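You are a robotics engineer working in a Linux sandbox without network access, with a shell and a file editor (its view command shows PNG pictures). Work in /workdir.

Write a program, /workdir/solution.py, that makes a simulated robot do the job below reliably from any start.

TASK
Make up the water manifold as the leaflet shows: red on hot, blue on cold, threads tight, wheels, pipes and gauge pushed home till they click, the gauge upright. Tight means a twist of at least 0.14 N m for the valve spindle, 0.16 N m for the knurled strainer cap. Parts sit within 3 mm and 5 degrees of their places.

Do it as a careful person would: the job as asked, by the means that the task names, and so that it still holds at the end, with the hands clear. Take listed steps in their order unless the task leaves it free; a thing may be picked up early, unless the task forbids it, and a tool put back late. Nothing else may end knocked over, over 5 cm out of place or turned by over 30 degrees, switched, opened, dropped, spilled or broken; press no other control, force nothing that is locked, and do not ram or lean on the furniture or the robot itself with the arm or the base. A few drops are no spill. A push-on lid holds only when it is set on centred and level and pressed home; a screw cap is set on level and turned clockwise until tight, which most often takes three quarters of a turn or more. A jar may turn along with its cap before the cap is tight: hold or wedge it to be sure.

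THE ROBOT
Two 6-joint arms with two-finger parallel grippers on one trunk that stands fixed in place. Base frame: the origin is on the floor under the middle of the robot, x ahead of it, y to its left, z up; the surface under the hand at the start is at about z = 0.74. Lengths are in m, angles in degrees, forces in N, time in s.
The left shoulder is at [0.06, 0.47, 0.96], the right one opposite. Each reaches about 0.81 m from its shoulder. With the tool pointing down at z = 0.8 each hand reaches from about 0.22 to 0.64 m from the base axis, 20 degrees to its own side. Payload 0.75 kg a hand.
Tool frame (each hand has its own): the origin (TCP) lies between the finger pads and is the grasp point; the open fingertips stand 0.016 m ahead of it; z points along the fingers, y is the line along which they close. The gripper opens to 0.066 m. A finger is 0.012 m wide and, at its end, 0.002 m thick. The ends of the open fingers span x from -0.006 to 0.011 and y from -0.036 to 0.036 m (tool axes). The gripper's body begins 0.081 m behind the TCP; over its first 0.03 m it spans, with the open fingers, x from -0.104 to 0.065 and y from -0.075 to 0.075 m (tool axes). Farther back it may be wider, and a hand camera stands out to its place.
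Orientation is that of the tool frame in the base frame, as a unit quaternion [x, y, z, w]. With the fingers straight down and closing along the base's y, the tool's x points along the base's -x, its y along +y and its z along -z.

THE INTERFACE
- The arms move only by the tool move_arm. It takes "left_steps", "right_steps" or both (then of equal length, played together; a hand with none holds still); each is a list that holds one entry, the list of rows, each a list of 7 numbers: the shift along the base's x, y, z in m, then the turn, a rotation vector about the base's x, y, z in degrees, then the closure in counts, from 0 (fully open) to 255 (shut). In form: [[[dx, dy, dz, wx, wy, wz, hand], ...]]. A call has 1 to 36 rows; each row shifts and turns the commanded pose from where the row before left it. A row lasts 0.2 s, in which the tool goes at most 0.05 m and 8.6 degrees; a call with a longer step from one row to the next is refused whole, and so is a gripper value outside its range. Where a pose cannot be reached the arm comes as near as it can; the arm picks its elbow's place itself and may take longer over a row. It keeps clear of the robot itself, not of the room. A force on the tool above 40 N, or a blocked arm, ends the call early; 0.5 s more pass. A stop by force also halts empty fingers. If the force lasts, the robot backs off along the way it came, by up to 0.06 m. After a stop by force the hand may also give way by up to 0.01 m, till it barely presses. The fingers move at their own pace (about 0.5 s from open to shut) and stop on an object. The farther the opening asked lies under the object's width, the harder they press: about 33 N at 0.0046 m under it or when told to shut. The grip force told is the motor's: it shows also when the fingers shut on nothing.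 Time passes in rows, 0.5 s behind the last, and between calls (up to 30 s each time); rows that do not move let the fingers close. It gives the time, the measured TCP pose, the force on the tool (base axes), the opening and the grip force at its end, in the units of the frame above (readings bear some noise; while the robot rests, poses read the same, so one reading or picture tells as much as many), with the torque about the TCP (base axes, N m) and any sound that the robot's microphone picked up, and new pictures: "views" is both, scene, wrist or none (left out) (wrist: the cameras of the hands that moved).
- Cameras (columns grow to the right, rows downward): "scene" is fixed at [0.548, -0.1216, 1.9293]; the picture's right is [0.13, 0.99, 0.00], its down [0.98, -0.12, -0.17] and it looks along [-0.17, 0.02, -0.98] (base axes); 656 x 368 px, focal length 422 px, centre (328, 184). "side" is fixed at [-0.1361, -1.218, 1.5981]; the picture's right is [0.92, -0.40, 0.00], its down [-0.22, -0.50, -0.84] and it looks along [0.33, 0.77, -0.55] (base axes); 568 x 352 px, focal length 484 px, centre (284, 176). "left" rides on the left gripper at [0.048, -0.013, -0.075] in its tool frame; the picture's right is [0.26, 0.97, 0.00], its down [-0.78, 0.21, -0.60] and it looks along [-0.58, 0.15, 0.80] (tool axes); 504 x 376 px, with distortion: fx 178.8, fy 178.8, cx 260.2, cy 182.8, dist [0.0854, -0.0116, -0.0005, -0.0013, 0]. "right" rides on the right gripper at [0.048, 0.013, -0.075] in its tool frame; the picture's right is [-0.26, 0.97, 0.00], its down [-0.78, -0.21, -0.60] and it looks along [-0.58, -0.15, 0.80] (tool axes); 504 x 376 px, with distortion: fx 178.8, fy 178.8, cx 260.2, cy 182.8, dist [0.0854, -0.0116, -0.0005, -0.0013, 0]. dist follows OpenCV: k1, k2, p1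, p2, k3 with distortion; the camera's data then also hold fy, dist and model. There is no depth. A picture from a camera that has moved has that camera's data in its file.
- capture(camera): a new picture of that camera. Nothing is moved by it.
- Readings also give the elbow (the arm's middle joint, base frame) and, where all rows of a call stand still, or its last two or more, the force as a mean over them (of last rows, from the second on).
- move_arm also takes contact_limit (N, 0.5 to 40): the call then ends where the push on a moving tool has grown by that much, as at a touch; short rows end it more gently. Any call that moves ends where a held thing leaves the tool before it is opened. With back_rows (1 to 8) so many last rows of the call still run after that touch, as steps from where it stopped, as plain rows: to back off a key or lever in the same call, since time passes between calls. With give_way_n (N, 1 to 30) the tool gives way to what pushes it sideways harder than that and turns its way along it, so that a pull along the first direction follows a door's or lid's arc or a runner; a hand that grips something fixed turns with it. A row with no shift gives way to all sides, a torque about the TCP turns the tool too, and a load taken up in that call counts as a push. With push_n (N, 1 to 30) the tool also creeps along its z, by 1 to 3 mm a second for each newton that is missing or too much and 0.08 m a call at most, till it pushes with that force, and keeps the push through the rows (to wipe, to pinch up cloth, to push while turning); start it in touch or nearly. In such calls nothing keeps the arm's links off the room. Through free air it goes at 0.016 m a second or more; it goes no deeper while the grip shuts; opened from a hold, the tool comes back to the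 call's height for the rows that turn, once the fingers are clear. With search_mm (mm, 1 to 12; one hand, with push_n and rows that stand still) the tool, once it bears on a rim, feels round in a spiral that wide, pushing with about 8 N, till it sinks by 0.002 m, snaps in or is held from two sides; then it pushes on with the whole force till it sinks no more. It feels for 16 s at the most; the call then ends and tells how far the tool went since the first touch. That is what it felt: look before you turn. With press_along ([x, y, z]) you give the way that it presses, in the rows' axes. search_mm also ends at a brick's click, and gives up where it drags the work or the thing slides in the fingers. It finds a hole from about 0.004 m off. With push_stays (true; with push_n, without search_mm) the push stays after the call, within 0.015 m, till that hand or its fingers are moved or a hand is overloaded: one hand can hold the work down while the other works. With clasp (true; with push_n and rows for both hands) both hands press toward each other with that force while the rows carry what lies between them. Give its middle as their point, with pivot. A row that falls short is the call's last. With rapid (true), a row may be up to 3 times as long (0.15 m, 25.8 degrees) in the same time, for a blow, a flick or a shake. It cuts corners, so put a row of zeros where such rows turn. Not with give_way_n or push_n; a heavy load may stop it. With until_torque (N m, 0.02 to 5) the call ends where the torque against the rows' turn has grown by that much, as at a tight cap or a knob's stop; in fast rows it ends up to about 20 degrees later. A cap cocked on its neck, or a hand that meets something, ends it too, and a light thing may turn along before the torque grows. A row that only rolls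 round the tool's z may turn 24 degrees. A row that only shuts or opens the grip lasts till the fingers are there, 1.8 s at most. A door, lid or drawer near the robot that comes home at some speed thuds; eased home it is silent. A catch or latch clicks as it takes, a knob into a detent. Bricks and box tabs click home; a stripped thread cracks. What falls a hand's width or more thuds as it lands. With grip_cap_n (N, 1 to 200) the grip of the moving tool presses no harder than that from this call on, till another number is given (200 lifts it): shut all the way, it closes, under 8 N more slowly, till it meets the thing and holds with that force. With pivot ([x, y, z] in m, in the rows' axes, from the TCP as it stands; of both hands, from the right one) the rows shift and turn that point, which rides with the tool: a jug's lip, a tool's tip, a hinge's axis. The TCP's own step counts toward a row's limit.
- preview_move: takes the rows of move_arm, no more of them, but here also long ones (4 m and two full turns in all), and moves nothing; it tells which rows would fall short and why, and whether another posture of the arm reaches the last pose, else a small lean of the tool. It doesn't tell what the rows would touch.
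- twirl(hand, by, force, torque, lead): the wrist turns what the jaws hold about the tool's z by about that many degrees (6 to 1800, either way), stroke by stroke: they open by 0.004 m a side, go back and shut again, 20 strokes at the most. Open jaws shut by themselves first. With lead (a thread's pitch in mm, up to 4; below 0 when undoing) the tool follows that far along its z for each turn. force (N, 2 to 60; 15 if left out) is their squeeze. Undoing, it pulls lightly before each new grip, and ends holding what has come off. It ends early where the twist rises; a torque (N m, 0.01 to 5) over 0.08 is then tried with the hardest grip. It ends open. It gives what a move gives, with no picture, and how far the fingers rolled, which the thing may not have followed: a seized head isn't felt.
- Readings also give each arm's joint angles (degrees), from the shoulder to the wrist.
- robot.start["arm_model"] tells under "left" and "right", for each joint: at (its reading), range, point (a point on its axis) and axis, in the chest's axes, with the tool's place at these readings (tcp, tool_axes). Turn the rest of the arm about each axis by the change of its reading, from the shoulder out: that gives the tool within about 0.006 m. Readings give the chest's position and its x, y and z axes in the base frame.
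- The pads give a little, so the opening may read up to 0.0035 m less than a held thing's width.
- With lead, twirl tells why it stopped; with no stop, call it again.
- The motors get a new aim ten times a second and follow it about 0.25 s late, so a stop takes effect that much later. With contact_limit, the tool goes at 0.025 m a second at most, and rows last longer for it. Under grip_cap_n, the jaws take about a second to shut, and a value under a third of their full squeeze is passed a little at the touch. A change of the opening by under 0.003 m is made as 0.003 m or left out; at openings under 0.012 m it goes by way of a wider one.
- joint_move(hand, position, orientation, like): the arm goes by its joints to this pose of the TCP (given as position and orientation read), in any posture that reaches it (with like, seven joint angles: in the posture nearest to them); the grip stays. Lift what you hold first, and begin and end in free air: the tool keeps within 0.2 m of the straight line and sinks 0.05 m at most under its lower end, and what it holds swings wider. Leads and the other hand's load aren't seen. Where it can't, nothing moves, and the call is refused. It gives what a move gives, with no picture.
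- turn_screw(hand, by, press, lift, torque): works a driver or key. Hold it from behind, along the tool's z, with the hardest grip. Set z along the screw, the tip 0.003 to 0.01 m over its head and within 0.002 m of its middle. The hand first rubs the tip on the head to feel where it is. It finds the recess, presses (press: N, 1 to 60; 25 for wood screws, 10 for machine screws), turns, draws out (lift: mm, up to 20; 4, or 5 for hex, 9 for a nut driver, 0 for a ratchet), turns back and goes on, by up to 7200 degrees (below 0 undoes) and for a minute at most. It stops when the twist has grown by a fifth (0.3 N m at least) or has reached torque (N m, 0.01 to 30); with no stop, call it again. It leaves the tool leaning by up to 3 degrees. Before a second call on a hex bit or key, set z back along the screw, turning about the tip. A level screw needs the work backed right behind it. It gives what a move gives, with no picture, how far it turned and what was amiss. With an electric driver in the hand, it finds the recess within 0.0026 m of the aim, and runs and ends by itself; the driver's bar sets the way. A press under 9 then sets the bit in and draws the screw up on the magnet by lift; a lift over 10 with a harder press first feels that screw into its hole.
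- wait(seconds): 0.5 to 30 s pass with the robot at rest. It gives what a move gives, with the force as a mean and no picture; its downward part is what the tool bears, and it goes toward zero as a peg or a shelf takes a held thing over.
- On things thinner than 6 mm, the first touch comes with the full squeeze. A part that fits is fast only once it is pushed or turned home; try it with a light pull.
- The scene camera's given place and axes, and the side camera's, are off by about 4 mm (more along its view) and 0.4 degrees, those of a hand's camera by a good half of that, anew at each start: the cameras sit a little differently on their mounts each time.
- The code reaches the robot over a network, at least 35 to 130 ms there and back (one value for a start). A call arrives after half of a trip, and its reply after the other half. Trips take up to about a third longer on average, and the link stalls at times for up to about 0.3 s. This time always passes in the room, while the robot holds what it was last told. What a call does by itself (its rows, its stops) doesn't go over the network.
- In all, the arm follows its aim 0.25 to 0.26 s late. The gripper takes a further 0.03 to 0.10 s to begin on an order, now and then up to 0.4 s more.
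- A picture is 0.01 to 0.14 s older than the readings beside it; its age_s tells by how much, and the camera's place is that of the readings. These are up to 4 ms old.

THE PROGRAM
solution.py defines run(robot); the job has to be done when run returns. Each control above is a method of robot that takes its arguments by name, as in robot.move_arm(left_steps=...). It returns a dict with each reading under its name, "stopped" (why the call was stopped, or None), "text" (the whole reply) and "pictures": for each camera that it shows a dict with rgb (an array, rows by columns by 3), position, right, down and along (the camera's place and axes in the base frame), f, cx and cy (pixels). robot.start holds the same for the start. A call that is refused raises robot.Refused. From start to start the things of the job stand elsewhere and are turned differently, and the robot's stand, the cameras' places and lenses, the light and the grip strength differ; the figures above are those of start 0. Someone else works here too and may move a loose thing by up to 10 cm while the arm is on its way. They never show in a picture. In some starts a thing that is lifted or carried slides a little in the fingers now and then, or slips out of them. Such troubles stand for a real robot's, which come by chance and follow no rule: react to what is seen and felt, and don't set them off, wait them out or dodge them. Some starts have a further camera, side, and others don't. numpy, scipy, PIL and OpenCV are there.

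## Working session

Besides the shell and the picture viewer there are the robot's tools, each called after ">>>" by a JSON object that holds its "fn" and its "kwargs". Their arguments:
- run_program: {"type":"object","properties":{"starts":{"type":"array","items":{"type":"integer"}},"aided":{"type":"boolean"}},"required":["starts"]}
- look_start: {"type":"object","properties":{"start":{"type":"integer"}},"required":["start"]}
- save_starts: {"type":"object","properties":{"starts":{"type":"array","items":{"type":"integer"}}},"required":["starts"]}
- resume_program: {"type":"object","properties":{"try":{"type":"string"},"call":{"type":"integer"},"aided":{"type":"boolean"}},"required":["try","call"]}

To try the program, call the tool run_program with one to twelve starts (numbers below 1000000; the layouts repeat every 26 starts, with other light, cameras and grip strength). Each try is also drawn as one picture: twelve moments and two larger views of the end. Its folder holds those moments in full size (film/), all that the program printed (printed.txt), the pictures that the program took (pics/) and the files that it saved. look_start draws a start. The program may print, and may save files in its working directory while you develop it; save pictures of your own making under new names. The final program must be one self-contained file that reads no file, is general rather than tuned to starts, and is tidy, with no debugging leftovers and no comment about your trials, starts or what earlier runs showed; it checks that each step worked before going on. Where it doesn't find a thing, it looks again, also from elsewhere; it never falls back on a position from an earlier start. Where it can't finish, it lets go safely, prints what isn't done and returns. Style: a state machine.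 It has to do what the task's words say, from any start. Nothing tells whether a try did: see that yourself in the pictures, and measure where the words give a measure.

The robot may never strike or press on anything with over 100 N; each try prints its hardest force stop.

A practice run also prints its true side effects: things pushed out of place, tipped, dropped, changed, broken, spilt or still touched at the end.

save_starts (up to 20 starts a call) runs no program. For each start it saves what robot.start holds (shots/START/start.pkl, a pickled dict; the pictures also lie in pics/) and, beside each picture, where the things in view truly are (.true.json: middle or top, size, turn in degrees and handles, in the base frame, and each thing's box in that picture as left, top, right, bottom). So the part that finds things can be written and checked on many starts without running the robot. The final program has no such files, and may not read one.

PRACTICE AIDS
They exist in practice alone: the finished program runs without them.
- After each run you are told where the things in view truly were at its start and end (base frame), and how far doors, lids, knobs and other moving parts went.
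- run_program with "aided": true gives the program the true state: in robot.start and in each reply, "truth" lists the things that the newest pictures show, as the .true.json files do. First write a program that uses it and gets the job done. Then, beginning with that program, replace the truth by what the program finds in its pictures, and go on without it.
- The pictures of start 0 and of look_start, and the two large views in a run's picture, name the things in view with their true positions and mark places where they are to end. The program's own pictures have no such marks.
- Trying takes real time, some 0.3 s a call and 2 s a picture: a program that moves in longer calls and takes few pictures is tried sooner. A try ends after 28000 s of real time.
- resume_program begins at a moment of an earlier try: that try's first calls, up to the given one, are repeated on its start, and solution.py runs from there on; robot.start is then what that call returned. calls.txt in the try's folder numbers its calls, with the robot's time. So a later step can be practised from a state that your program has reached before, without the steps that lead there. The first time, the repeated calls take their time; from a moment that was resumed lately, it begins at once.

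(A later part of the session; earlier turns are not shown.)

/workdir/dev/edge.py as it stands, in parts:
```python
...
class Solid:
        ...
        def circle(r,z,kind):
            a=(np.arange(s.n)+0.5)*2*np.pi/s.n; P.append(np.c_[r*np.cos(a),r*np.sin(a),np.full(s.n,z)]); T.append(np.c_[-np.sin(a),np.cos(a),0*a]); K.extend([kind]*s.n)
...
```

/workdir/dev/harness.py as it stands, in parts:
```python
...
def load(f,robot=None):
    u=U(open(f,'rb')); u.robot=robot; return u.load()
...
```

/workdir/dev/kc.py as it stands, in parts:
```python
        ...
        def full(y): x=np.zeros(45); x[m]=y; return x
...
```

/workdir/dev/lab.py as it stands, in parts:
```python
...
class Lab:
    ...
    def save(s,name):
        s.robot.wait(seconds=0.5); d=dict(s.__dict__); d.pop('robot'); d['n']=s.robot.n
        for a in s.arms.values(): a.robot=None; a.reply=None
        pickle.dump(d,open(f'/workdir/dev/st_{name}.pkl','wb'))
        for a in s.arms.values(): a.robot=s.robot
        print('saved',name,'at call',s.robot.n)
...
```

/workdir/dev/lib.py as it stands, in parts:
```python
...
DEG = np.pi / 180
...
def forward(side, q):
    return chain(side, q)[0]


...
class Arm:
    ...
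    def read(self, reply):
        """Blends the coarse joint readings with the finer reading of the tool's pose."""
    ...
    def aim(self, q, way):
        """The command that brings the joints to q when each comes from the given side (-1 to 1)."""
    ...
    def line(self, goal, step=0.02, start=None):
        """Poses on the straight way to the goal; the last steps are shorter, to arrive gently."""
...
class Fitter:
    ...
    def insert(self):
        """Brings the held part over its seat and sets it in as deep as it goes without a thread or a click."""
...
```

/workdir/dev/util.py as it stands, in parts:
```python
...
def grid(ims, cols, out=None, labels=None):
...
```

```bash
cd /workdir && cat src/m9_states.py; cat dev/harness.py exp/full.py exp/e12.py dev/lg.py dev/replay.py
```

```text
# ---------------------------------------------------------------- the state machine

MOST_EFFORT = 60
NUDGES = np.vstack([[0, 0], [0, 0], polygon(4, 1.5), polygon(6, 3, 45)]) * MM
SWEEP = lattice([0.33, 0.47, 0.62], np.arange(-0.58, 0.5, 0.15), [TABLE_Z + 0.015])


class Fitter:
    """Each state is a method that does one step, checks it and gives the next state."""

    def __init__(self, robot):
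        self.robot, self.hands = robot, Hands(robot)
        self.bench = self.job = self.plan = None
        self.upset = False
        self.last_place = STAGE
        self.unswept = []
        self.mishaps = 0

    def run(self):
        state = self.set_up
        while state:
            state = self.step(state)
        undone = [job.name for job in self.bench.jobs if not job.done] if self.bench else ['the manifold was not found']
        print('Not done: ' + ', '.join(undone) if undone else 'The manifold is made up.')

    def step(self, state):
        try:
            return state()
        except (Trouble, self.robot.Refused) as trouble:
            print(f'{state.__name__}: {trouble}')
            self.mishaps += 1
            return self.recover if self.mishaps < 40 else self.finish if state != self.finish else None

    # Getting to know the bench

    def set_up(self):
        hands = self.hands
        for arm in hands.arms.values():
            arm.swing(parking(arm.side))
        view = hands.overhead()
        manifold = find_manifold(view)
        if not manifold:
            raise Trouble('the manifold is not in the overhead picture')
        self.bench = hands.bench = Bench(Calibration(hands.arms, manifold))
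        self.bench.leaflet = find_leaflet(view, manifold)
        return self.calibrate

    def calibrate(self):
        hands, calibration = self.hands, self.bench.calibration
        for side in SIDES:
            postures_left = calibration_postures(side, calibration.manifold, Terrain(self.bench.things()), 12)
            while postures_left and calibration.seen_count(side) < 7:
                hands.travel(side, postures_left.pop(0), MAX_OPENING)
                calibration.sight(hands.look())
            if calibration.seen_count(side) < 3:
                raise Trouble(f'the {side} camera does not make out the manifold')
        hands.scene_error = calibration.manifold @ calibration.first.inv()
        return self.survey

    def survey(self):
        """Takes stock from overhead."""
        hands, bench = self.hands, self.bench
        hands.park()
        view = hands.overhead()
        bench.board = bench.board or find_board(view, bench.manifold)
        bench.note(Search(view, bench).parts(bench.wanted(), 0.15, self.upset))
        self.unswept = sorted(SWEEP, key=lambda place: norm(place - self.last_place))
        return self.scout

    def observe(self, view):
        """Brings the loose parts up to date with what a hand's camera shows."""
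        bench, search = self.bench, Search(view, self.bench)
        found = search.parts(bench.wanted(), 0.25, self.upset)
        bench.loose = [part for part in bench.loose if not (part.sure and search.plain(part))]
        bench.note(found)

    def scout(self):
        """Looks closely at the likeliest places, then at all others, till every part is surely found."""
        bench, missing = self.bench, self.bench.missing()
        leads = [part for part in bench.loose if part.kind in missing and not part.sure and len(part.looked_from) < 2]
        if leads:
            lead = max(leads, key=lambda part: part.score - 0.2 * len(part.looked_from))
            view = self.hands.view_of(lead.middle, 25, lead.looked_from)
            if not view:
                bench.loose.remove(lead)
        elif missing and self.unswept:
            view = self.hands.view_of(self.unswept.pop(0), 20, [])
        else:
            bench.loose = [part for part in bench.loose if part.sure]
            bench.rack = bench.rack or [(CRADLE, Pose([*part.pose.p[:2], TABLE_Z + 14 * MM], part.pose.R))
                                        for part in bench.loose if part.kind.shape is PIPE]
            return self.choose
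        if view:
            self.observe(view)
        return self.scout

    # Fetching a part

    def choose(self):
        """Takes up the leaflet's next step and plans how to fetch a part for it."""
        bench = self.bench
        jobs = [job for job in bench.jobs
                if not job.done and job.effort < MOST_EFFORT and (not job.after or job.after.done)]
        if not jobs:
            return self.finish
        job = self.job = jobs[0]
        job.effort += 4
        if job.pose:
            return self.inspect
        if job.kind is GAUGES:
            self.orient_gauge()
        terrain = Terrain(bench.things())
        self.fitting = {side: fitting_costs(side, job, bench.manifold, terrain) for side in SIDES}
        self.plan = plan_fetch(bench, job, self.fitting)
        if not self.plan:
            print(f'choose: no {job.kind.name} can be taken')
            job.effort += 16
            bench.loose = [part for part in bench.loose if part.kind is not job.kind]
            self.upset = True
            return self.survey
        self.last_place = self.plan.part.middle
        return self.pick

    def orient_gauge(self):
        for part in self.bench.loose:
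            used = []
            while part.kind is GAUGES and not is_tumbled(GAUGES, part.pose) and len(used) < 3:
                view = self.hands.view_of(part.pose.apply(Z * 45 * MM), 10, used)
                if not view:
                    break
                seen = Search(view, self.bench).refine(GAUGES, part.pose, 6 * MM, [0])
                dial = read_dial(view, seen.pose) if seen.sure else None
                if dial:
                    part.pose = dial
                if dial or not seen.sure:
                    break

    def pick(self):
        hands, bench, plan = self.hands, self.bench, self.plan
        kind, pose = plan.part.kind, plan.part.pose
        hands.travel(plan.side, plan.q, plan.opening)
        self.observe(hands.look())
        same = [part for part in bench.loose if part.kind is kind and part.score > 0.35
                and norm(part.middle - plan.part.middle) < 8 * MM
                and angle_between(part.pose.axis, pose.axis) < 12 * DEG]
        bench.loose = [part for part in bench.loose if part.sure or part in same]
        if not same:
            print(f'pick: the {kind.name} is not where it was')
            return self.survey if kind in bench.missing() else self.choose
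        part = same[0]
        tool = self.tool_at(part, pose, plan.grip)
        if not np.isfinite(room_cost(Terrain(bench.things(part)), approach(tool, (0.025, 0))[None], plan.opening)[0]):
            return self.choose
        hands.arm.go(tool.shifted(way_back(tool) * 0.025), gain=0.7)
        near = Search(hands.look(), bench).refine(kind, part.pose, 3 * MM, [0])
        if near.score < 0.3:
            raise Trouble(f'the {kind.name} is not between the fingers')
        hands.seize(kind, self.as_planned(near, pose), self.tool_at(near, pose, plan.grip), kind.widths[plan.grip])
        bench.loose.remove(part)
        hands.rise(0.04)
        hands.check_hold()
        return self.insert if plan.direct else self.lay

    @staticmethod
    def as_planned(part, planned):
        """The part's pose, with the planned spin where a spin does not show."""
        if len(part.kind.spins) > 1:
            return part.pose
        return Pose(part.pose.p, shortest_turn(planned.axis, part.pose.axis) @ planned.R)

    @staticmethod
    def tool_at(part, planned, grip):
        return Pose(part.pose.p, shortest_turn(planned.axis, part.pose.axis) @ planned.R) @ part.kind.grasps[grip]

    def lay(self):
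        """Sets the held part down where it can be taken with a better grip."""
        hands, bench, held = self.hands, self.bench, self.hands.held
        kind, terrain = held.kind, Terrain(bench.things())
        staging = staging_poses(kind, terrain, self.fitting, is_tumbled(kind, held.pose))
        plan = plan_laying(held.arm.side, kind, held.place.inv(), held.width, terrain, self.fitting, staging)
        if not plan:
            raise Trouble(f'there is no place to lay the {kind.name}')
        hands.travel(plan.side, plan.q)
        hands.check_hold()
        tool = held.tool_for(plan.pose)
        held.arm.arrive(tool, way_back(tool), 3 * MM)
        bench.loose.append(Part(kind, plan.pose, 1.0, True))
        hands.release()
        return self.choose

    # Fitting it

    def insert(self):
        """Brings the held part over its seat and sets it in as deep as it goes without a thread or a click."""
        hands, bench, job, held = self.hands, self.bench, self.job, self.hands.held
        arm, kind = held.arm, job.kind
        cost, q = seating_costs(arm.side, job, bench.manifold, Terrain(bench.things()), held.place.inv()[None])
        cost = cost[0] + spin_costs(kind)
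        if not np.isfinite(cost.min()):
            return self.lay
        hands.travel(arm.side, q[0, cost.argmin()])
        seat, mouth = hands.align(job)
        arm.go(mouth.shifted(seat.axis * 12 * MM), step=0.008)
        for nudge in NUDGES:
            for height in (4, 3):
                seat, mouth = hands.align(job)
                mouth = mouth.shifted(seat.R[:, :2] @ nudge)
                arm.go(mouth.shifted(seat.axis * height * MM), step=0.008)
            clicks = arm.clicks
            arm.follow([mouth.shifted(seat.axis * height * MM) for height in (2, 0, -1.5)], gain=0)
            hands.sink(mouth, seat.axis, kind.entry + 1 * MM, 2, 11)
            job.locked = arm.clicks > clicks and kind.fixing == 'click'
            seat, self.mouth = hands.align(job)
            inside = seat.inv() @ held.pose
            if job.locked or (-inside.p[2] > kind.entry - 2 * MM and norm(inside.p[:2]) < 3 * MM):
                job.pose = job.at(-inside.p[2], heading(inside.R[:, 0]))
                self.mouth = mouth
                if kind.fixing == 'click':
                    return self.push
                hands.release()
                return self.screw if kind.fixing else self.inspect
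            arm.go(arm.tool.shifted(seat.axis * (5 * MM - inside.p[2])), step=0.005)
        raise Trouble(f'the {job.name} does not go in')

    def push(self):
        """Presses the part home till it clicks."""
        hands, job = self.hands, self.job
        clicks, axis = hands.arm.clicks, (self.bench.manifold @ job.seat).axis
        try:
            if not job.locked:
                hands.sink(self.mouth, axis, job.kind.home + 8 * MM, 5, 29)
        finally:
            job.locked = job.locked or hands.arm.clicks > clicks
        if job.locked:
            job.pose = job.at(job.kind.home, heading((job.seat.inv() @ job.pose).R[:, 0]))
        hands.release()
        return self.inspect

    def regrip(self):
        """Takes hold of a part that stands in its seat but has not clicked."""
        hands, bench, job = self.hands, self.bench, self.job
        kind, pose, terrain = job.kind, bench.manifold @ job.pose, Terrain(bench.things(job))
        choices = []
        for side in SIDES:
            cost, q, openings = pick_costs(side, kind, pose, terrain, len(kind.hold.costs))
            choices.append(Choice(cost.min(), side, q[cost.argmin()], grip=cost.argmin(), opening=openings[cost.argmin()]))
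        plan = cheapest(choices)
        if not plan:
            raise Trouble(f'there is no room to take hold of the {job.name}')
        hands.travel(plan.side, plan.q, plan.opening)
        manifold = bench.calibration.locate(hands.look(), bench.assembly()[1:])
        pose, seat = manifold @ job.pose, manifold @ job.seat
        hands.seize(kind, pose, pose @ kind.grasps[plan.grip], kind.hold.width)
        self.mouth = hands.arm.tool.shifted(seat.p - pose.p)
        return self.push

    def screw(self):
        """Turns the part stroke by stroke till it has resisted in two grips running."""
        hands, job, kind = self.hands, self.job, self.job.kind
        plan, centre = hands.straddle(job, (180, 120, 60))
        depth = -(job.seat.inv() @ job.pose).p[2]
        turned, resisted = 0.0, 0
        while resisted < 2 and turned < 5 * 2 * np.pi:
            angle, tight = hands.stroke(kind, plan, centre)
            hands.arm.grip(plan.opening)
            turned, resisted = turned + angle, resisted + 1 if tight else 0
            sunk = np.clip(kind.home - depth, 0, PITCH * angle / (2 * np.pi))
            depth, centre = depth + sunk, centre - Z * sunk
            job.pose = job.at(depth)
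            if resisted < 2:
                hands.unwind(plan, centre, angle)
        job.locked = resisted == 2
        hands.rise(0.045)
        return self.inspect

    def twist(self):
        """Turns the gauge in its seat till its dial stands upright."""
        hands, job = self.hands, self.job
        askew = wrap(heading(job.pose.R[:, 0]) - DIAL_UPRIGHT) / DEG
        plan, centre = hands.straddle(job, [np.clip(askew + 3 * np.sign(askew), -90, 90)])
        arm = hands.arm
        arm.grip(0, grip_cap_n=200)
        angles = np.linspace(0, plan.span, int(abs(plan.span) / (4 * DEG)) + 2)[1:]
        arm.press(list(stroke_tools(centre, plan.start - angles, plan.lean, plan.roll)), -3 * Z, pad_point())
        hands.release()
        return self.inspect

    def inspect(self):
        """Looks whether the part stands home in its seat."""
        hands, bench, job, kind = self.hands, self.bench, self.job, self.job.kind
        job.effort += 4
        used, pose = [], None
        while not pose and len(used) < 3:
            target = (bench.manifold @ job.pose).apply(Z * kind.hold.z)
            view = hands.view_of(target, 25 if kind is GAUGES else 55, used)
            if not view:
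                break
            manifold = bench.calibration.locate(view, bench.assembly()[1:])
            others = [(shape, manifold @ bench.manifold.inv() @ at) for shape, at in bench.assembly(job)]
            fit = find_seated(view, job, manifold, others)
            if fit.score > 0.4:
                pose = read_dial(view, fit.pose) if kind is GAUGES else fit.pose
        if not pose:
            print(f'inspect: the {job.name} is not in its seat')
            job.pose, job.locked, self.upset = None, False, True
            return self.survey
        inside = (manifold @ job.seat).inv() @ pose
        depth, spin = -inside.p[2], heading(inside.R[:, 0])
        job.pose = job.at(depth, spin)
        if job.effort >= MOST_EFFORT:
            return self.choose
        if kind.fixing and (not job.locked or depth < kind.home - 3 * MM):
            job.locked = False
            return self.screw if kind.fixing == 'thread' else self.regrip
        if kind is GAUGES and abs(wrap(spin - DIAL_UPRIGHT)) > 2.5 * DEG:
            return self.twist
        job.pose, job.done = job.at(kind.home, spin), True
        print(f'{job.name}: done')
        return self.choose

    # When a step fails, and at the end

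    def recover(self):
        """Gets the hand free after a failed step and decides where to take the work up again."""
        hands, job, held = self.hands, self.job, self.hands.held
        if not self.bench:
            return self.set_up
        if job:
            job.effort += 4
        if held and not held.gone and not job.pose:
            seat = self.bench.manifold @ job.seat
            inside = seat.local(held.pose.p)
            if norm(inside[:2]) < 8 * MM and inside[2] < 10 * MM:
                hands.arm.go(hands.arm.tool.shifted(seat.axis * (15 * MM - inside[2])), step=0.005)
            else:
                hands.rise(0.02)
            job.effort += 4
            return self.insert if job.effort % 24 < 16 else self.lay
        if hands.arm:
            self.last_place, self.upset = hands.arm.tool.p, self.upset or bool(held)
            hands.release()
        if min(map(self.bench.calibration.seen_count, SIDES)) < 3:
            return self.calibrate
        return self.inspect if job and job.pose and not job.done else self.survey

    def finish(self):
        if self.hands.held:
            self.hands.release()
        self.hands.park()


def run(robot):
    Fitter(robot).run()
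"""Development wrapper: logs, records and checkpoints the state machine."""
import pickle, time, sys, os, io, builtins
import lib
from truthy import *
np.set_printoptions(precision=1,suppress=True,linewidth=200)
KINDS=[SPINDLES,*WHEELS.values(),STRAINERS,CAPS,GAUGES,*PIPES.values()]
SHAPES=[MANIFOLD,BOARD,CRADLE,SPINDLE,WHEEL,STRAINER,CAP,GAUGE,PIPE]
def kind_of(t):
    n=t['name']; c=n.split()[0]
    return SPINDLES if 'spindle' in n else WHEELS[c] if 'wheel' in n else PIPES[c] if 'pipe' in n else STRAINERS if 'mesh' in n else CAPS if 'cap' in n else GAUGES if 'gauge' in n else None
KNOWN=('t:','left_','right_','chest','left joints','right joints','stops so far','truth')
class Rec:
    def __init__(s,robot,n=0): s._r=robot; s.start=robot.start; s.Refused=robot.Refused; s.n=n; s.truth=[]; s.t=0
    def __getattr__(s,name):
        def call(**k):
            try: r=getattr(s._r,name)(**k)
            except s.Refused as e: log('  refused',name,str(e)[:150]); raise
            s.n+=1; s.t=r.get('t',s.t)
            if name=='capture': s.truth=r.get('truth') or []
            ex=[l[:200] for l in r['text'].split('\n') if not l.startswith(KNOWN)] if name!='capture' else []
            if ex or r.get('stopped'): log('  !',s.n,name,r.get('stopped') or '',*ex)
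            return r
        return call
class P(pickle.Pickler):
    def persistent_id(s,o):
        if isinstance(o,Rec): return 'robot'
        for i,k in enumerate(KINDS+SHAPES):
            if o is k: return i
class U(pickle.Unpickler):
    robot=None
    def persistent_load(s,i): return s.robot if i=='robot' else (KINDS+SHAPES)[i]
def dump(o,f):
    with open(f,'wb') as h: P(h).dump(o)
def load(f,robot=None):
    u=U(open(f,'rb')); u.robot=robot; return u.load()
LOG=None
def log(*a):
    global LOG
    LOG=LOG or open('log.txt','w'); builtins.print(*a,file=LOG,flush=True)
def say(*a): log('>>',*a); builtins.print(*a,flush=True) if 'done' not in str(a[0])[-5:] else None
def wrapm(owner,name,after):
    f=getattr(owner,name)
    def g(*a,**k):
        r=f(*a,**k); after(r,*a,**k); return r
    g.__name__=name; setattr(owner,name,g)
def install(F):
    R=F.robot; lib.print=say; os.makedirs('dv',exist_ok=True)
    def near(kind,p):
        ts=[t for t in R.truth if kind_of(t) is kind]
        return min(ts,key=lambda t:norm(np.array(t['centre'])-p)) if ts else None
    def err(kind,pose):
        m=pose.apply(kind.shape.middle); t=near(kind,m)
        return '' if not t else 'err %s tilt %d yaw %d'%((m-t['centre'])*1000,t['tilt'],t['yaw'])
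    def keep(v,h):
        b=h.bench; d=dict(v.__dict__); d.pop('image'); d['rgb']=cv2.imencode('.png',v.rgb)[1]
        dump(dict(view=d,truth=R.truth,state=F.statename,job=F.job,held=h.held and (h.held.kind,h.held.pose),bench=b and {k:x for k,x in b.__dict__.items() if k!='calibration'},manifold=b and b.manifold),'dv/v%04d.pkl'%R.n)
    wrapm(Hands,'look',keep); wrapm(Hands,'overhead',keep)
    wrapm(Calibration,'sight',lambda r,c,v:log('  sight',R.n,v.source[0],r and (round(r.score,2),r.count)))
    wrapm(Calibration,'locate',lambda r,c,v,o:log('  locate',R.n,'FAIL' if r is c.manifold else (r.apply(c.manifold.local(v.tool.p))-v.tool.p)*1000))
    wrapm(Search,'parts',lambda r,s,*a:log('  parts',R.n,*['%s%s%.2f%s'%(p.kind.name.split()[-1][:2],'*' if p.sure else '',p.score,'' if not R.truth else (lambda t:'?' if not t or norm(p.middle-t['centre'])>.012 else 'F' if angle_between(p.pose.axis,truth_pose(t).axis)>.3 else '')(near(p.kind,p.middle))) for p in r]))
    wrapm(lib,'find_held',lambda r,v,k,e,o:log('  held',R.n,'%.2f'%r.score,r.count,v.tool.R.T@(r.pose.p-e.p)*1000,v.tool.R.T@to_vector(r.pose.R@e.R.T)/DEG,err(k,r.pose)))
    wrapm(lib,'find_seated',lambda r,v,j,m,o:log('  seated',R.n,'%.2f'%r.score,r.count,r.pose and (m@j.seat).local(r.pose.p)*1000,r.pose and err(j.kind,r.pose)))
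    wrapm(lib,'read_dial',lambda r,v,p:log('  dial',R.n,r and round(heading(r.R[:,0])/DEG,1),err(GAUGES,p)))
    wrapm(Hands,'align',lambda r,h,j:log('  in seat',r[0].local(h.held.pose.p)*1000,'tilt %.1f'%(angle_between(r[0].axis,h.held.pose.axis)/DEG)))
    wrapm(Hands,'seize',lambda r,h,k,p,t,w:log('  seize',R.n,'open %.1f'%(h.arm.opening*1000),(h.arm.tool.p-t.p)*1000,err(k,p)))
    wrapm(Hands,'sink',lambda r,h,*a:log('  sink',R.n,'%.1f'%(r*1000),*TRACE) or TRACE.clear())
    wrapm(Hands,'stroke',lambda r,h,*a:log('  stroke',R.n,round(r[0]/DEG),r[1],*TRACE) or TRACE.clear())
    TRACE=[]
    def pressed(r,a,path,f,p):
        d=(a.tool.p-path[-1].p)*1000
        TRACE.append('F%.0f:%.1f/%.0f'%(norm(f),a.tool.p@unit(f)*1000%100,-np.array(a.reply[a.side+'_ft_force'])@unit(f)) if len(path)==2 else '%.1f/%.2f/%.1f'%(a.opening*1000,-a.torque@a.tool.axis,norm(d)))
    wrapm(Arm,'press',pressed)
    def brief(c):
        return 'none' if not c else '%s %.1f q%s'%(c.side,c.cost,np.round(c.q/DEG).astype(int))
    def fetched(c,b,j,f):
        t=c and c.part.pose@j.kind.grasps[c.grip]
        log('  fetch',j.name,brief(c),*(() if not c else ('direct' if c.direct else 'relay',(b.manifold.local(c.part.middle)*1000).round(),'w%.0f lean%.0f'%(j.kind.widths[c.grip]*1000,angle_between(t.axis,-Z)/DEG))))
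    wrapm(lib,'plan_fetch',fetched)
    wrapm(lib,'plan_strokes',lambda c,*a:log('  strokes',brief(c),c and (round(c.lean/DEG),round(c.span/DEG))))
def drive(robot,checkpoint=None,stop=None,patch=None):
    if checkpoint:
        R=Rec(robot); F,name,R.n=load(checkpoint,R); state=getattr(F,name)
    else:
        R=Rec(robot); F=Fitter(R); state=F.set_up
    install(F); t0=time.time()
    if patch: state=patch(F) or state
    while state:
        F.statename=state.__name__
        if F.statename not in ('scout',): dump((F,F.statename,R.n),'dv/s%04d_%s.pkl'%(R.n,F.statename))
        log('[%d t%.0f real%.0f cpu%.0f]'%(R.n,R.t,time.time()-t0,time.process_time()),F.statename,F.job.name if F.job else '')
        if stop and stop(F): break
        state=F.step(state)
    say('undone',[j.name for j in F.bench.jobs if not j.done],'calls',R.n,'real %.0f'%(time.time()-t0),'cpu %.0f'%time.process_time())
    return F
import os
os.environ['OMP_NUM_THREADS']=os.environ['OPENBLAS_NUM_THREADS']='1'
from harness import *
def run(robot): drive(robot,stop=lambda F:F.mishaps>8)
import os
os.environ['OMP_NUM_THREADS']=os.environ['OPENBLAS_NUM_THREADS']='1'
from harness import *
def run(robot):
    R=Rec(robot); arms={s:Arm(R,s) for s in SIDES}; D=[]; rng=np.random.default_rng(int(abs(robot.start['left_position'][0])*1e4))
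    for a in arms.values(): a.swing(parking(a.side))
    for a in arms.values():
        sg=1 if a.side=='left' else -1
        for k in range(7):
            while True:
                P=Pose([rng.uniform(.3,.56),sg*rng.uniform(-.1,.35),rng.uniform(.93,.95)],tool_axes(rng.uniform(-90,90)*DEG,rng.uniform(0,40)*DEG,np.pi*(rng.random()<.3)))
                c,q=reach_cost(a.side,P[None,None])
                if c[0]<4: break
            q0=a.q.copy()
            try:
                a.swing(q[0]); D.append((a.side,'swing',q0,q[0],a.command.copy(),a.way.copy(),a.q.copy(),a.trail.copy()))
                z=0
                for dz,lat in ((-18,2),(-8,2),(-1,1.5),(0,1),(0,1),(-3,0),(-3,0),(10,1),(-5,1),(0,0),(0,0),(0,2),(0,0),(0,0)):
                    z+=dz
                    if lat: L=np.r_[rng.normal(0,lat*.8,2),0]*MM; T=to_matrix(rng.normal(0,.3,3)*DEG)
                    G=Pose(P.p+L+Z*z*MM,T@P.R); q0=a.q.copy(); tr=a.trail.copy(); a.go(G,step=.008,gain=.7)
                    D.append((a.side,'go',q0,a.solve(G),a.command.copy(),a.way.copy(),a.q.copy(),tr))
            except Trouble as e: print(e)
        a.swing(parking(a.side))
    pickle.dump(D,open('servo.pkl','wb'))
"""lg.py RUN [from to] : compact log"""
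import sys,re
run=sys.argv[1]; a,b=(int(sys.argv[2]),int(sys.argv[3])) if len(sys.argv)>3 else (0,10**9)
n=0; line=''; L=open(f'/workdir/runs/{run}/log.txt').read().split('\n')
for i,l in enumerate(L):
    m=re.match(r'\[(\d+) t(\d+) real(\d+) cpu(\d+)\] (\w+) ?(.*)',l)
    if m: n=int(m[1])
    if not a<=n<=b: continue
    w=l.split()
    if m:
        if m[5] in('choose','survey','recover'): print(line); line=''
        line+=' [%s %s]'%(m[1],m[5]) if m[5]!='scout' else '.'
    elif not w: continue
    elif w[0]=='fetch': line+=' '+re.sub(r' +',' ',re.sub(r'q\[.*?\]','',l[8:]))
    elif w[0]=='strokes': line+=' '+re.sub(r' +',' ',re.sub(r'q\[.*?\]','',l[10:]))
    elif w[0]=='held': line+=' h'+w[2][1:]
    elif w[0]=='in' : line+=re.sub(r' +',' ',l[9:l.index(']')+1]).replace('[ ','[').strip() if i+1<len(L) and L[i+1].split()[:1] in (['sink'],['!']) or L[i-3].split()[:1]==['sink'] else ''
    elif w[0]=='sink': line+=' sink%s(%s)'%(w[2],w[-1].split(':')[0]+'/'+w[-1].split('/')[-1])
    elif w[0]=='stroke': line+=' T(%s)'%w[-1] if w[3]=='True' else '-'
    elif w[0]=='seated': line+=' seated '+w[2]+' '+(re.sub(r' +',' ',l[l.index('['):l.index(']')+1]) if '[' in l else '')
    elif w[0]=='dial': line+=' dial %s/%s'%(w[2],w[-1])
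    elif w[0]=='locate' and 'FAIL' in l: line+=' NOLOC'
    elif w[0]=='!': line+=' snap' if l.strip().endswith('heard: snap') and len(w)==5 else ' !'+l[4:150]
    elif w[0]=='refused': line+=' refused'
    elif w[0]=='>>': line+=' OK' if l.endswith(': done') else ' >>'+l[3:130]
print(line)
from harness import *
from recs import crop,grid
import glob,re
def V(run,n):
    d=load(f'/workdir/runs/{run}/dv/v{n:04d}.pkl'); v=View.__new__(View); v.__dict__.update(d['view']); v.rgb=cv2.imdecode(v.rgb,1); v.image=v.rgb.astype(np.float32)
    v.truth,v.state,v.job,v.held,v.n,v.run=d['truth'],d['state'],d['job'],d['held'],n,run
    if d['bench']:
        B=Bench.__new__(Bench); B.__dict__.update(d['bench']); B.calibration=Calibration({},d['manifold']); v.bench=B
    return v
def numbers(run): return sorted(int(f[-8:-4]) for f in glob.glob(f'/workdir/runs/{run}/dv/v*.pkl'))
def S(run,n,name=None):
    f=sorted(glob.glob(f'/workdir/runs/{run}/dv/s{n:04d}_{name or "*"}.pkl'))[-1]; return load(f)[0]
def draw(v,items,p=None,half=.045,size=400,text=''):
    im,pr=crop(v,items[0][1].apply(items[0][0].middle) if p is None else p,half,size)
    for (sh,po),col in zip(items,[(0,255,0),(255,0,255),(0,255,255),(255,255,0)]*9):
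        for u in pr(po.apply(v.outline(sh,po,[it for it in items if it[1] is not po])[:,:3])): cv2.circle(im,tuple(np.round(u*8).astype(int).tolist()),7,col,-1,cv2.LINE_AA,3)
    cv2.putText(im,text or '%s %d'%(v.run[-7:],v.n),(2,14),0,.45,(255,255,0)); return im
def insertions(run):
    """lists of views from the grasp to the first view inside the seat"""
    cur=[]
    for n in numbers(run):
        v=V(run,n)
        if v.held and v.state in('pick','insert'):
            if v.state=='pick': cur=[]
            cur.append(v)
        else:
            if len(cur)>3 and cur[-1].state=='insert': yield cur
            cur=[]
```

```bash
cd /workdir && cat > dev/sv.py <<'E'
import pickle,sys; sys.path.insert(0,'dev')
from lib import *
np.set_printoptions(precision=2,suppress=True,linewidth=220)
D=pickle.load(open('runs/027_start1/servo.pkl','rb'))
prev=None
for i,(side,kind,q0,g,c,w,q,tr) in enumerate(D[:46]):
    f=lambda v:' '.join('%5.2f'%x for x in v/DEG)
    print(kind[0],'want',f(g-q0) if kind=='go' else ' '*35,'| c-q',f(c-q),'| err',f(q-g),'|',np.round((forward(side,q).p-forward(side,g).p)*1000,1))
E
python dev/sv.py
```

```text
s want                                     | c-q -0.27 -0.11 -0.79  0.23 -0.31  0.18 | err  0.14  0.10  0.12 -0.07  0.10 -0.01 | [-0.3  1.2 -1.1]
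g want  0.03  1.31  1.78  0.14 -3.36 -0.58 | c-q  0.01 -0.10  0.16 -0.08 -0.32 -0.27 | err -0.01  0.09 -0.03  0.24  0.11  0.10 | [ 0.4  0.7 -0.2]
g want -0.28  0.37  1.16 -0.16 -1.42 -0.71 | c-q  0.01 -0.16  0.26 -0.30 -0.28 -0.12 | err -0.14  0.08 -0.10  0.15 -0.01 -0.12 | [ 0.2 -0.7  0. ]
g want  0.33  0.50 -0.51  0.11 -0.40  0.03 | c-q -0.05 -0.31 -0.61  0.10 -0.25 -0.37 | err  0.21  0.17 -0.02 -0.14 -0.03  0.38 | [ 0.5  0.6 -1. ]
g want -0.50 -0.36  0.34  0.13  0.29  0.14 | c-q -0.16 -2.02  0.29 -0.03  0.31  0.10 | err  0.09  0.09 -0.06  0.09 -0.03  0.08 | [ 0.8  0.3 -0.2]
g want  0.15 -0.15  0.15 -0.10  0.03 -0.77 | c-q -0.07 -1.71  0.26  0.06 -0.10 -0.63 | err  0.06 -0.28  0.01 -0.30  0.12  0.46 | [-0.7 -0.1  1.4]
g want -0.06  0.55  0.27  0.34 -0.66 -0.58 | c-q -0.15  0.02  0.28  0.00 -0.50 -0.37 | err -0.00 -0.24 -0.01  0.06  0.25 -0.13 | [-0.2  0.6  1.6]
g want  0.00  0.52  0.29 -0.02 -0.79  0.01 | c-q -0.00 -0.19  0.21 -0.05 -0.23  0.13 | err -0.09  0.14  0.07  0.04 -0.20 -0.31 | [-0.2 -0.4 -1.2]
g want  0.23 -0.71 -1.47 -0.41  2.26  1.52 | c-q  0.18 -1.64 -1.06 -0.16  0.47  0.51 | err -0.22 -0.14  0.44  0.12 -0.18 -0.46 | [-1.8  0.6 -1. ]
g want  0.01  0.29  0.41  0.38 -1.42 -0.44 | c-q -0.05 -0.12  0.07  0.11 -0.05 -0.36 | err  0.05 -0.00  0.06 -0.12 -0.21  0.05 | [ 0.1 -0.3 -0.4]
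g want -0.05  0.00 -0.06  0.12  0.21 -0.05 | c-q -0.07 -0.87 -0.40  0.05 -0.07 -0.21 | err -0.03 -0.03 -0.54  0.02  0.53 -0.14 | [ 1.  -1.   2.7]
g want  0.03  0.03  0.54 -0.02 -0.53  0.14 | c-q  0.08 -0.87  0.13 -0.07 -0.14  0.31 | err -0.06 -0.02  0.07  0.05 -0.08  0.08 | [-0.2 -0.1 -0.2]
g want  0.12  0.07 -0.17 -0.03 -0.18 -0.34 | c-q -0.10 -0.30 -0.47  0.10 -0.26 -0.48 | err  0.21  0.19 -0.11 -0.12  0.10  0.21 | [ 0.6  0.6 -0.7]
g want -0.21 -0.19  0.11  0.12 -0.10 -0.21 | c-q -0.16 -1.88  0.23  0.01 -0.27  0.04 | err  0.03  0.16 -0.05  0.05  0.03 -0.45 | [ 0.3  0.2 -0.6]
g want -0.03 -0.16  0.05 -0.05 -0.03  0.45 | c-q -0.11 -1.93  0.28 -0.04 -0.18  0.07 | err  0.01  0.10 -0.07 -0.07  0.08  0.31 | [-0.1 -0.1 -0.3]
s want                                     | c-q  0.15 -0.24 -0.77 -0.14 -0.30 -0.11 | err -0.19 -0.08  0.24  0.03 -0.02 -0.05 | [-1.7 -0.5 -0.6]
g want  0.72  1.58  1.23 -0.24 -2.64  0.34 | c-q  0.32 -0.08  0.11 -0.14 -0.14  0.00 | err -0.36 -0.26  0.10  0.04 -0.17  0.16 | [-1.1 -2.3  1.4]
g want -0.26  0.74  0.86  0.62 -1.70 -1.01 | c-q  0.13 -0.27  0.38  0.11 -0.50 -0.08 | err -0.21  0.12 -0.24 -0.11  0.31 -0.12 | [-0.8 -1.7  0.3]
g want  0.17 -0.24  0.65 -0.54 -0.68  0.28 | c-q  0.25 -2.15  0.20 -0.05 -0.31  0.32 | err  0.00 -0.03  0.11 -0.06 -0.10 -0.24 | [-0.3 -0.  -0.3]
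g want -0.04  0.06 -0.17  0.47  0.41  0.75 | c-q  0.02 -0.17 -0.68  0.25  0.41  0.02 | err  0.15 -0.06  0.17 -0.17 -0.40  0.23 | [ 0.7  0.2 -0.3]
g want  0.21 -0.01 -0.05 -0.38  0.10  0.12 | c-q  0.30 -1.16 -0.68 -0.40  0.21  0.18 | err -0.05 -0.01  0.05  0.36  0.08 -0.10 | [-0.1  0.9 -0.2]
g want  0.05  0.25  0.22 -0.37 -0.59  0.11 | c-q  0.18 -0.19  0.27 -0.08 -0.50  0.24 | err  0.11 -0.01 -0.08 -0.20  0.23 -0.09 | [-0.2  0.3  0.4]
g want -0.11  0.25  0.34  0.20 -0.74  0.10 | c-q -0.05 -0.02 -0.15  0.18 -0.05  0.17 | err  0.10 -0.17  0.39 -0.01 -0.38  0.04 | [-0.3  1.  -0.6]
g want -0.35 -0.87 -0.94  0.45  1.86 -0.93 | c-q -0.16 -2.24 -0.85  0.15  0.23 -0.52 | err  0.15  0.14  0.11  0.02  0.04  0.44 | [-0.2  1.4 -1.6]
g want  0.15  0.72 -0.38 -0.33 -0.03  0.72 | c-q  0.10 -0.01 -0.72 -0.18 -0.04  0.11 | err  0.06 -0.09 -0.09  0.03  0.07 -0.02 | [0.6 0.3 1.1]
g want -0.06  0.09  0.09 -0.03 -0.07  0.02 | c-q -0.18 -0.20  0.00  0.05 -0.09 -0.21 | err  0.05  0.16 -0.04 -0.05 -0.09  0.07 | [ 0.4 -0.  -1. ]
g want -0.05 -0.16  0.04  0.05  0.09 -0.07 | c-q -0.03 -2.11 -0.33  0.02 -0.15 -0.27 | err -0.13 -0.12 -0.04  0.14  0.41 -0.12 | [-1.2  0.1  1. ]
g want -0.27  0.18 -0.04  0.27 -0.72 -0.68 | c-q -0.09  0.02 -0.77  0.15 -0.41 -0.17 | err  0.02 -0.15  0.03 -0.09  0.21 -0.13 | [-0.8  0.3  0.9]
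g want -0.02  0.15 -0.03  0.09 -0.21  0.13 | c-q  0.08 -0.16 -0.42 -0.01 -0.24  0.29 | err -0.06  0.14  0.03  0.14 -0.11 -0.13 | [ 0.1 -0.  -1.2]
g want  0.06 -0.14 -0.03 -0.14  0.11  0.13 | c-q  0.21 -2.11 -0.34 -0.26  0.05  0.35 | err -0.08 -0.03 -0.05  0.05 -0.10 -0.09 | [ 0.3 -0.7  0.5]
s want                                     | c-q -0.10 -0.28 -1.16  0.09  0.35  0.38 | err  0.04  0.04  0.37 -0.07 -0.32 -0.06 | [-0.2  0.3 -2.4]
g want -0.22 -0.30  3.54  0.03 -3.69 -0.61 | c-q -0.16 -3.10  0.52  0.13 -0.41 -0.17 | err  0.09  0.31 -0.56 -0.23  0.17  0.00 | [ 1.2 -0.7 -0.1]
g want  0.33  0.96 -0.24 -0.09 -0.16  0.77 | c-q  0.17 -0.32 -0.56 -0.05  0.13  0.25 | err -0.00  0.01 -0.11 -0.18 -0.48  0.07 | [ 1.4 -1.7  0.4]
g want -0.06 -0.59  1.35 -0.14 -0.24  0.24 | c-q -0.17 -2.95  0.50 -0.00 -0.41  0.10 | err  0.04 -0.07 -0.13 -0.10  0.40  0.17 | [-0.7  0.5  1.3]
g want  0.01 -0.02  0.29  0.36 -0.32 -0.99 | c-q  0.03 -1.65  0.27  0.21 -0.11 -0.36 | err -0.03  0.02  0.20 -0.13 -0.19  0.14 | [-0.6 -0.5 -1.2]
g want -0.55  0.78 -1.63  1.30  0.53 -0.68 | c-q -0.18 -0.50 -0.51  0.09 -0.21 -0.22 | err  0.02  0.20 -0.09  0.09  0.27 -0.10 | [-0.3  0.8 -1.4]
g want -0.02 -0.11  0.50 -0.08 -0.77  0.07 | c-q  0.09 -2.49 -0.36 -0.02 -0.07  0.12 | err -0.10 -0.53  0.71 -0.00 -0.15  0.03 | [-2.1  0.2  1.4]
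g want  0.10  0.63 -0.31  0.01 -0.34 -0.05 | c-q  0.25 -0.12 -0.98  0.07 -0.03  0.01 | err -0.09 -0.22  0.31 -0.02 -0.09 -0.26 | [-1.2 -0.4  0.4]
g want  0.21  0.05 -1.93 -0.35  2.41  0.63 | c-q  0.20 -0.54 -0.44 -0.06  0.08  0.12 | err  0.02  0.36 -0.44  0.04 -0.16  0.06 | [ 1.8 -0.9 -1.1]
g want  0.32 -0.69  2.01 -0.25 -1.37  0.89 | c-q  0.04 -3.30  1.12  0.09 -1.05  0.00 | err  0.17  0.62 -1.16 -0.14  1.03  0.14 | [1.1 0.6 0.1]
g want -0.17 -0.62  1.16  0.14 -1.03 -0.14 | c-q -0.08 -3.10  0.72  0.07 -0.80  0.05 | err -0.11  0.01 -0.35  0.06  0.36 -0.17 | [-0.3 -0.8  1.7]
g want  0.11 -0.01  0.35 -0.06 -0.36  0.17 | c-q  0.12 -1.76 -0.31  0.05 -0.01  0.22 | err -0.00 -0.07  0.93 -0.02 -0.68 -0.14 | [-1.2  0.7 -4.1]
g want -0.06  0.33 -1.40 -0.31  0.66 -0.13 | c-q -0.06 -0.24 -1.28 -0.16  0.44  0.05 | err -0.06 -0.32  0.78  0.21 -0.49 -0.02 | [-0.8  0.8 -1. ]
g want  0.06  0.32 -0.78 -0.21  0.49  0.02 | c-q  0.14 -0.04 -1.33 -0.01  0.46  0.08 | err -0.01 -0.30  0.41 -0.09 -0.16  0.03 | [-0.9  0.1  0.7]
g want  0.01  0.30 -0.41  0.09  0.16 -0.03 | c-q  0.06 -0.24 -0.79  0.17  0.11  0.02 | err -0.02  0.11 -0.42 -0.10  0.29  0.10 | [ 0.1 -0.8  1.1]
s want                                     | c-q -0.14 -2.91  0.34  0.52 -0.60  0.29 | err  0.07 -0.06 -0.33 -0.31  0.33 -0.11 | [ 0.1 -0.   2.1]
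```

```bash
cd /workdir && cat > dev/sv2.py <<'E'
import pickle,sys; sys.path.insert(0,'dev')
from lib import *
import matplotlib; matplotlib.use('Agg'); import matplotlib.pyplot as plt
np.set_printoptions(precision=2,suppress=True,linewidth=220)
class A(Arm):
    def __init__(s,side): s.side=side; s.trail=np.zeros((2,6))
rows=[];g=0
for st in (1,3,4,6):
  D=pickle.load(open(f'runs/027_start{st}/servo.pkl','rb'))
  for i,(side,kind,q0,goal,c,w,q,tr) in enumerate(D):
    if kind=='swing': g+=1; pc=c; continue
    a=A(side); mid=a.aim(q,np.zeros(6))
    rows.append(np.r_[g,st,side=='left',(q-q0)/DEG,(c-mid)/DEG,(c-pc)/DEG,q/DEG,(a.aim(q,np.ones(6))-mid)/DEG]); pc=c
R=np.array(rows); np.save('/tmp/sv.npy',R)
dq,r,dc,q=R[:,3:9],R[:,9:15].copy(),R[:,15:21],R[:,21:27]
fig,ax=plt.subplots(2,3,figsize=(15,9))
for j in range(6):
    rr=r[:,j].copy()
    for k in np.unique(R[:,0]):
        m=R[:,0]==k; p=m&(dq[:,j]>.05); n=m&(dq[:,j]<-.05)
        if p.any() and n.any(): rr[m]-=(r[p,j].mean()+r[n,j].mean())/2
    a=ax.flat[j]; a.scatter(np.clip(dq[:,j],-2.5,2.5),rr,s=6,c=R[:,1]); a.set_title('q%d'%(j+1)); a.grid()
plt.tight_layout(); plt.savefig('v/a.png',dpi=75)
E
python dev/sv2.py
```

```text
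Traceback (most recent call last):
  File "/workdir/dev/sv2.py", line 3, in <module>
    import matplotlib; matplotlib.use('Agg'); import matplotlib.pyplot as plt
    ^^^^^^^^^^^^^^^^^
ModuleNotFoundError: No module named 'matplotlib'
```

View /workdir/v/a.png

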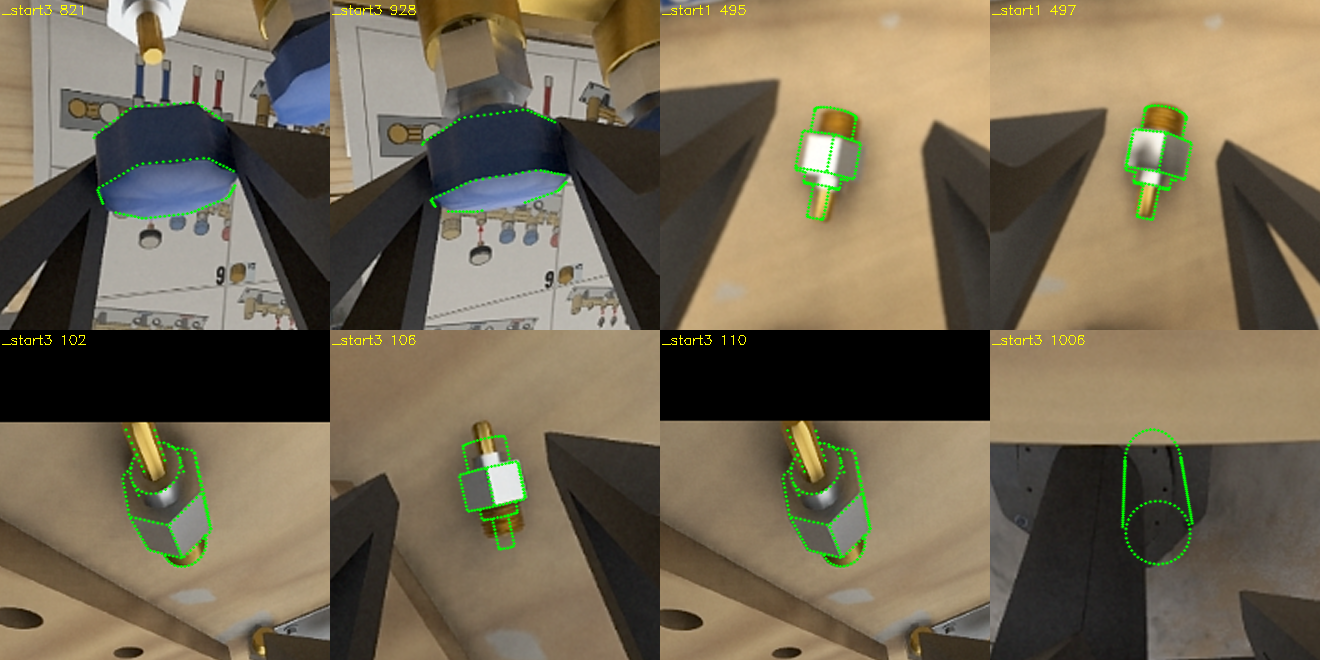

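```bash
cd /workdir && cat > dev/plot.py <<'E'
import cv2,numpy as np
COL=[(200,0,0),(0,140,0),(0,0,220),(0,140,200),(160,0,160),(0,0,0),(200,140,0),(120,120,120)]
def scatter(x,y,c=None,title='',size=(400,300),xl=None,yl=None,r=2):
    W,H=size; im=np.full((H,W,3),255,np.uint8); x,y=np.asarray(x,float),np.asarray(y,float)
    xl=xl or (x.min(),x.max()); yl=yl or (y.min(),y.max())
    px=lambda a:(30+(a-xl[0])/(xl[1]-xl[0]+1e-12)*(W-40)); py=lambda b:(H-20-(b-yl[0])/(yl[1]-yl[0]+1e-12)*(H-40))
    def ticks(l):
        s=10**np.floor(np.log10((l[1]-l[0])/2+1e-12)); s*=5 if (l[1]-l[0])/s>14 else 2 if (l[1]-l[0])/s>8 else 1
        return np.arange(np.ceil(l[0]/s),l[1]/s+1e-9)*s
    for t in ticks(xl): cv2.line(im,(int(px(t)),20),(int(px(t)),H-20),(215,)*3); cv2.putText(im,'%g'%round(t,6),(int(px(t))-8,H-6),0,.35,(0,0,0))
    for t in ticks(yl): cv2.line(im,(30,int(py(t))),(W-10,int(py(t))),(215,)*3); cv2.putText(im,'%g'%round(t,6),(0,int(py(t))+4),0,.35,(0,0,0))
    c=np.zeros(len(x),int) if c is None else np.unique(c,return_inverse=True)[1]
    for a,b,k in zip(px(x),py(y),c): cv2.circle(im,(int(a),int(b)),r,COL[k%8],-1,cv2.LINE_AA)
    cv2.putText(im,title,(34,14),0,.45,(0,0,0)); return im
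def sheet(ims,n,f='/workdir/v/a.png'):
    ims=list(ims)+[np.full_like(ims[0],255)]*(-len(ims)%n)
    cv2.imwrite(f,np.vstack([np.hstack(ims[i:i+n]) for i in range(0,len(ims),n)]))
E
python - <<'E'
s=open('/workdir/dev/sv2.py').read()
s=s.replace("import matplotlib; matplotlib.use('Agg'); import matplotlib.pyplot as plt","from plot import *").replace("fig,ax=plt.subplots(2,3,figsize=(15,9))","ims=[]")
s=s[:s.index("    a=ax.flat")]+"    ims.append(scatter(np.clip(dq[:,j],-2.5,2.5),rr,R[:,1],'q%d'%(j+1),r=1))\nsheet(ims,3)\n"
open('/workdir/dev/sv2.py','w').write(s)
E
python dev/sv2.py
```

```text
(no output)
```

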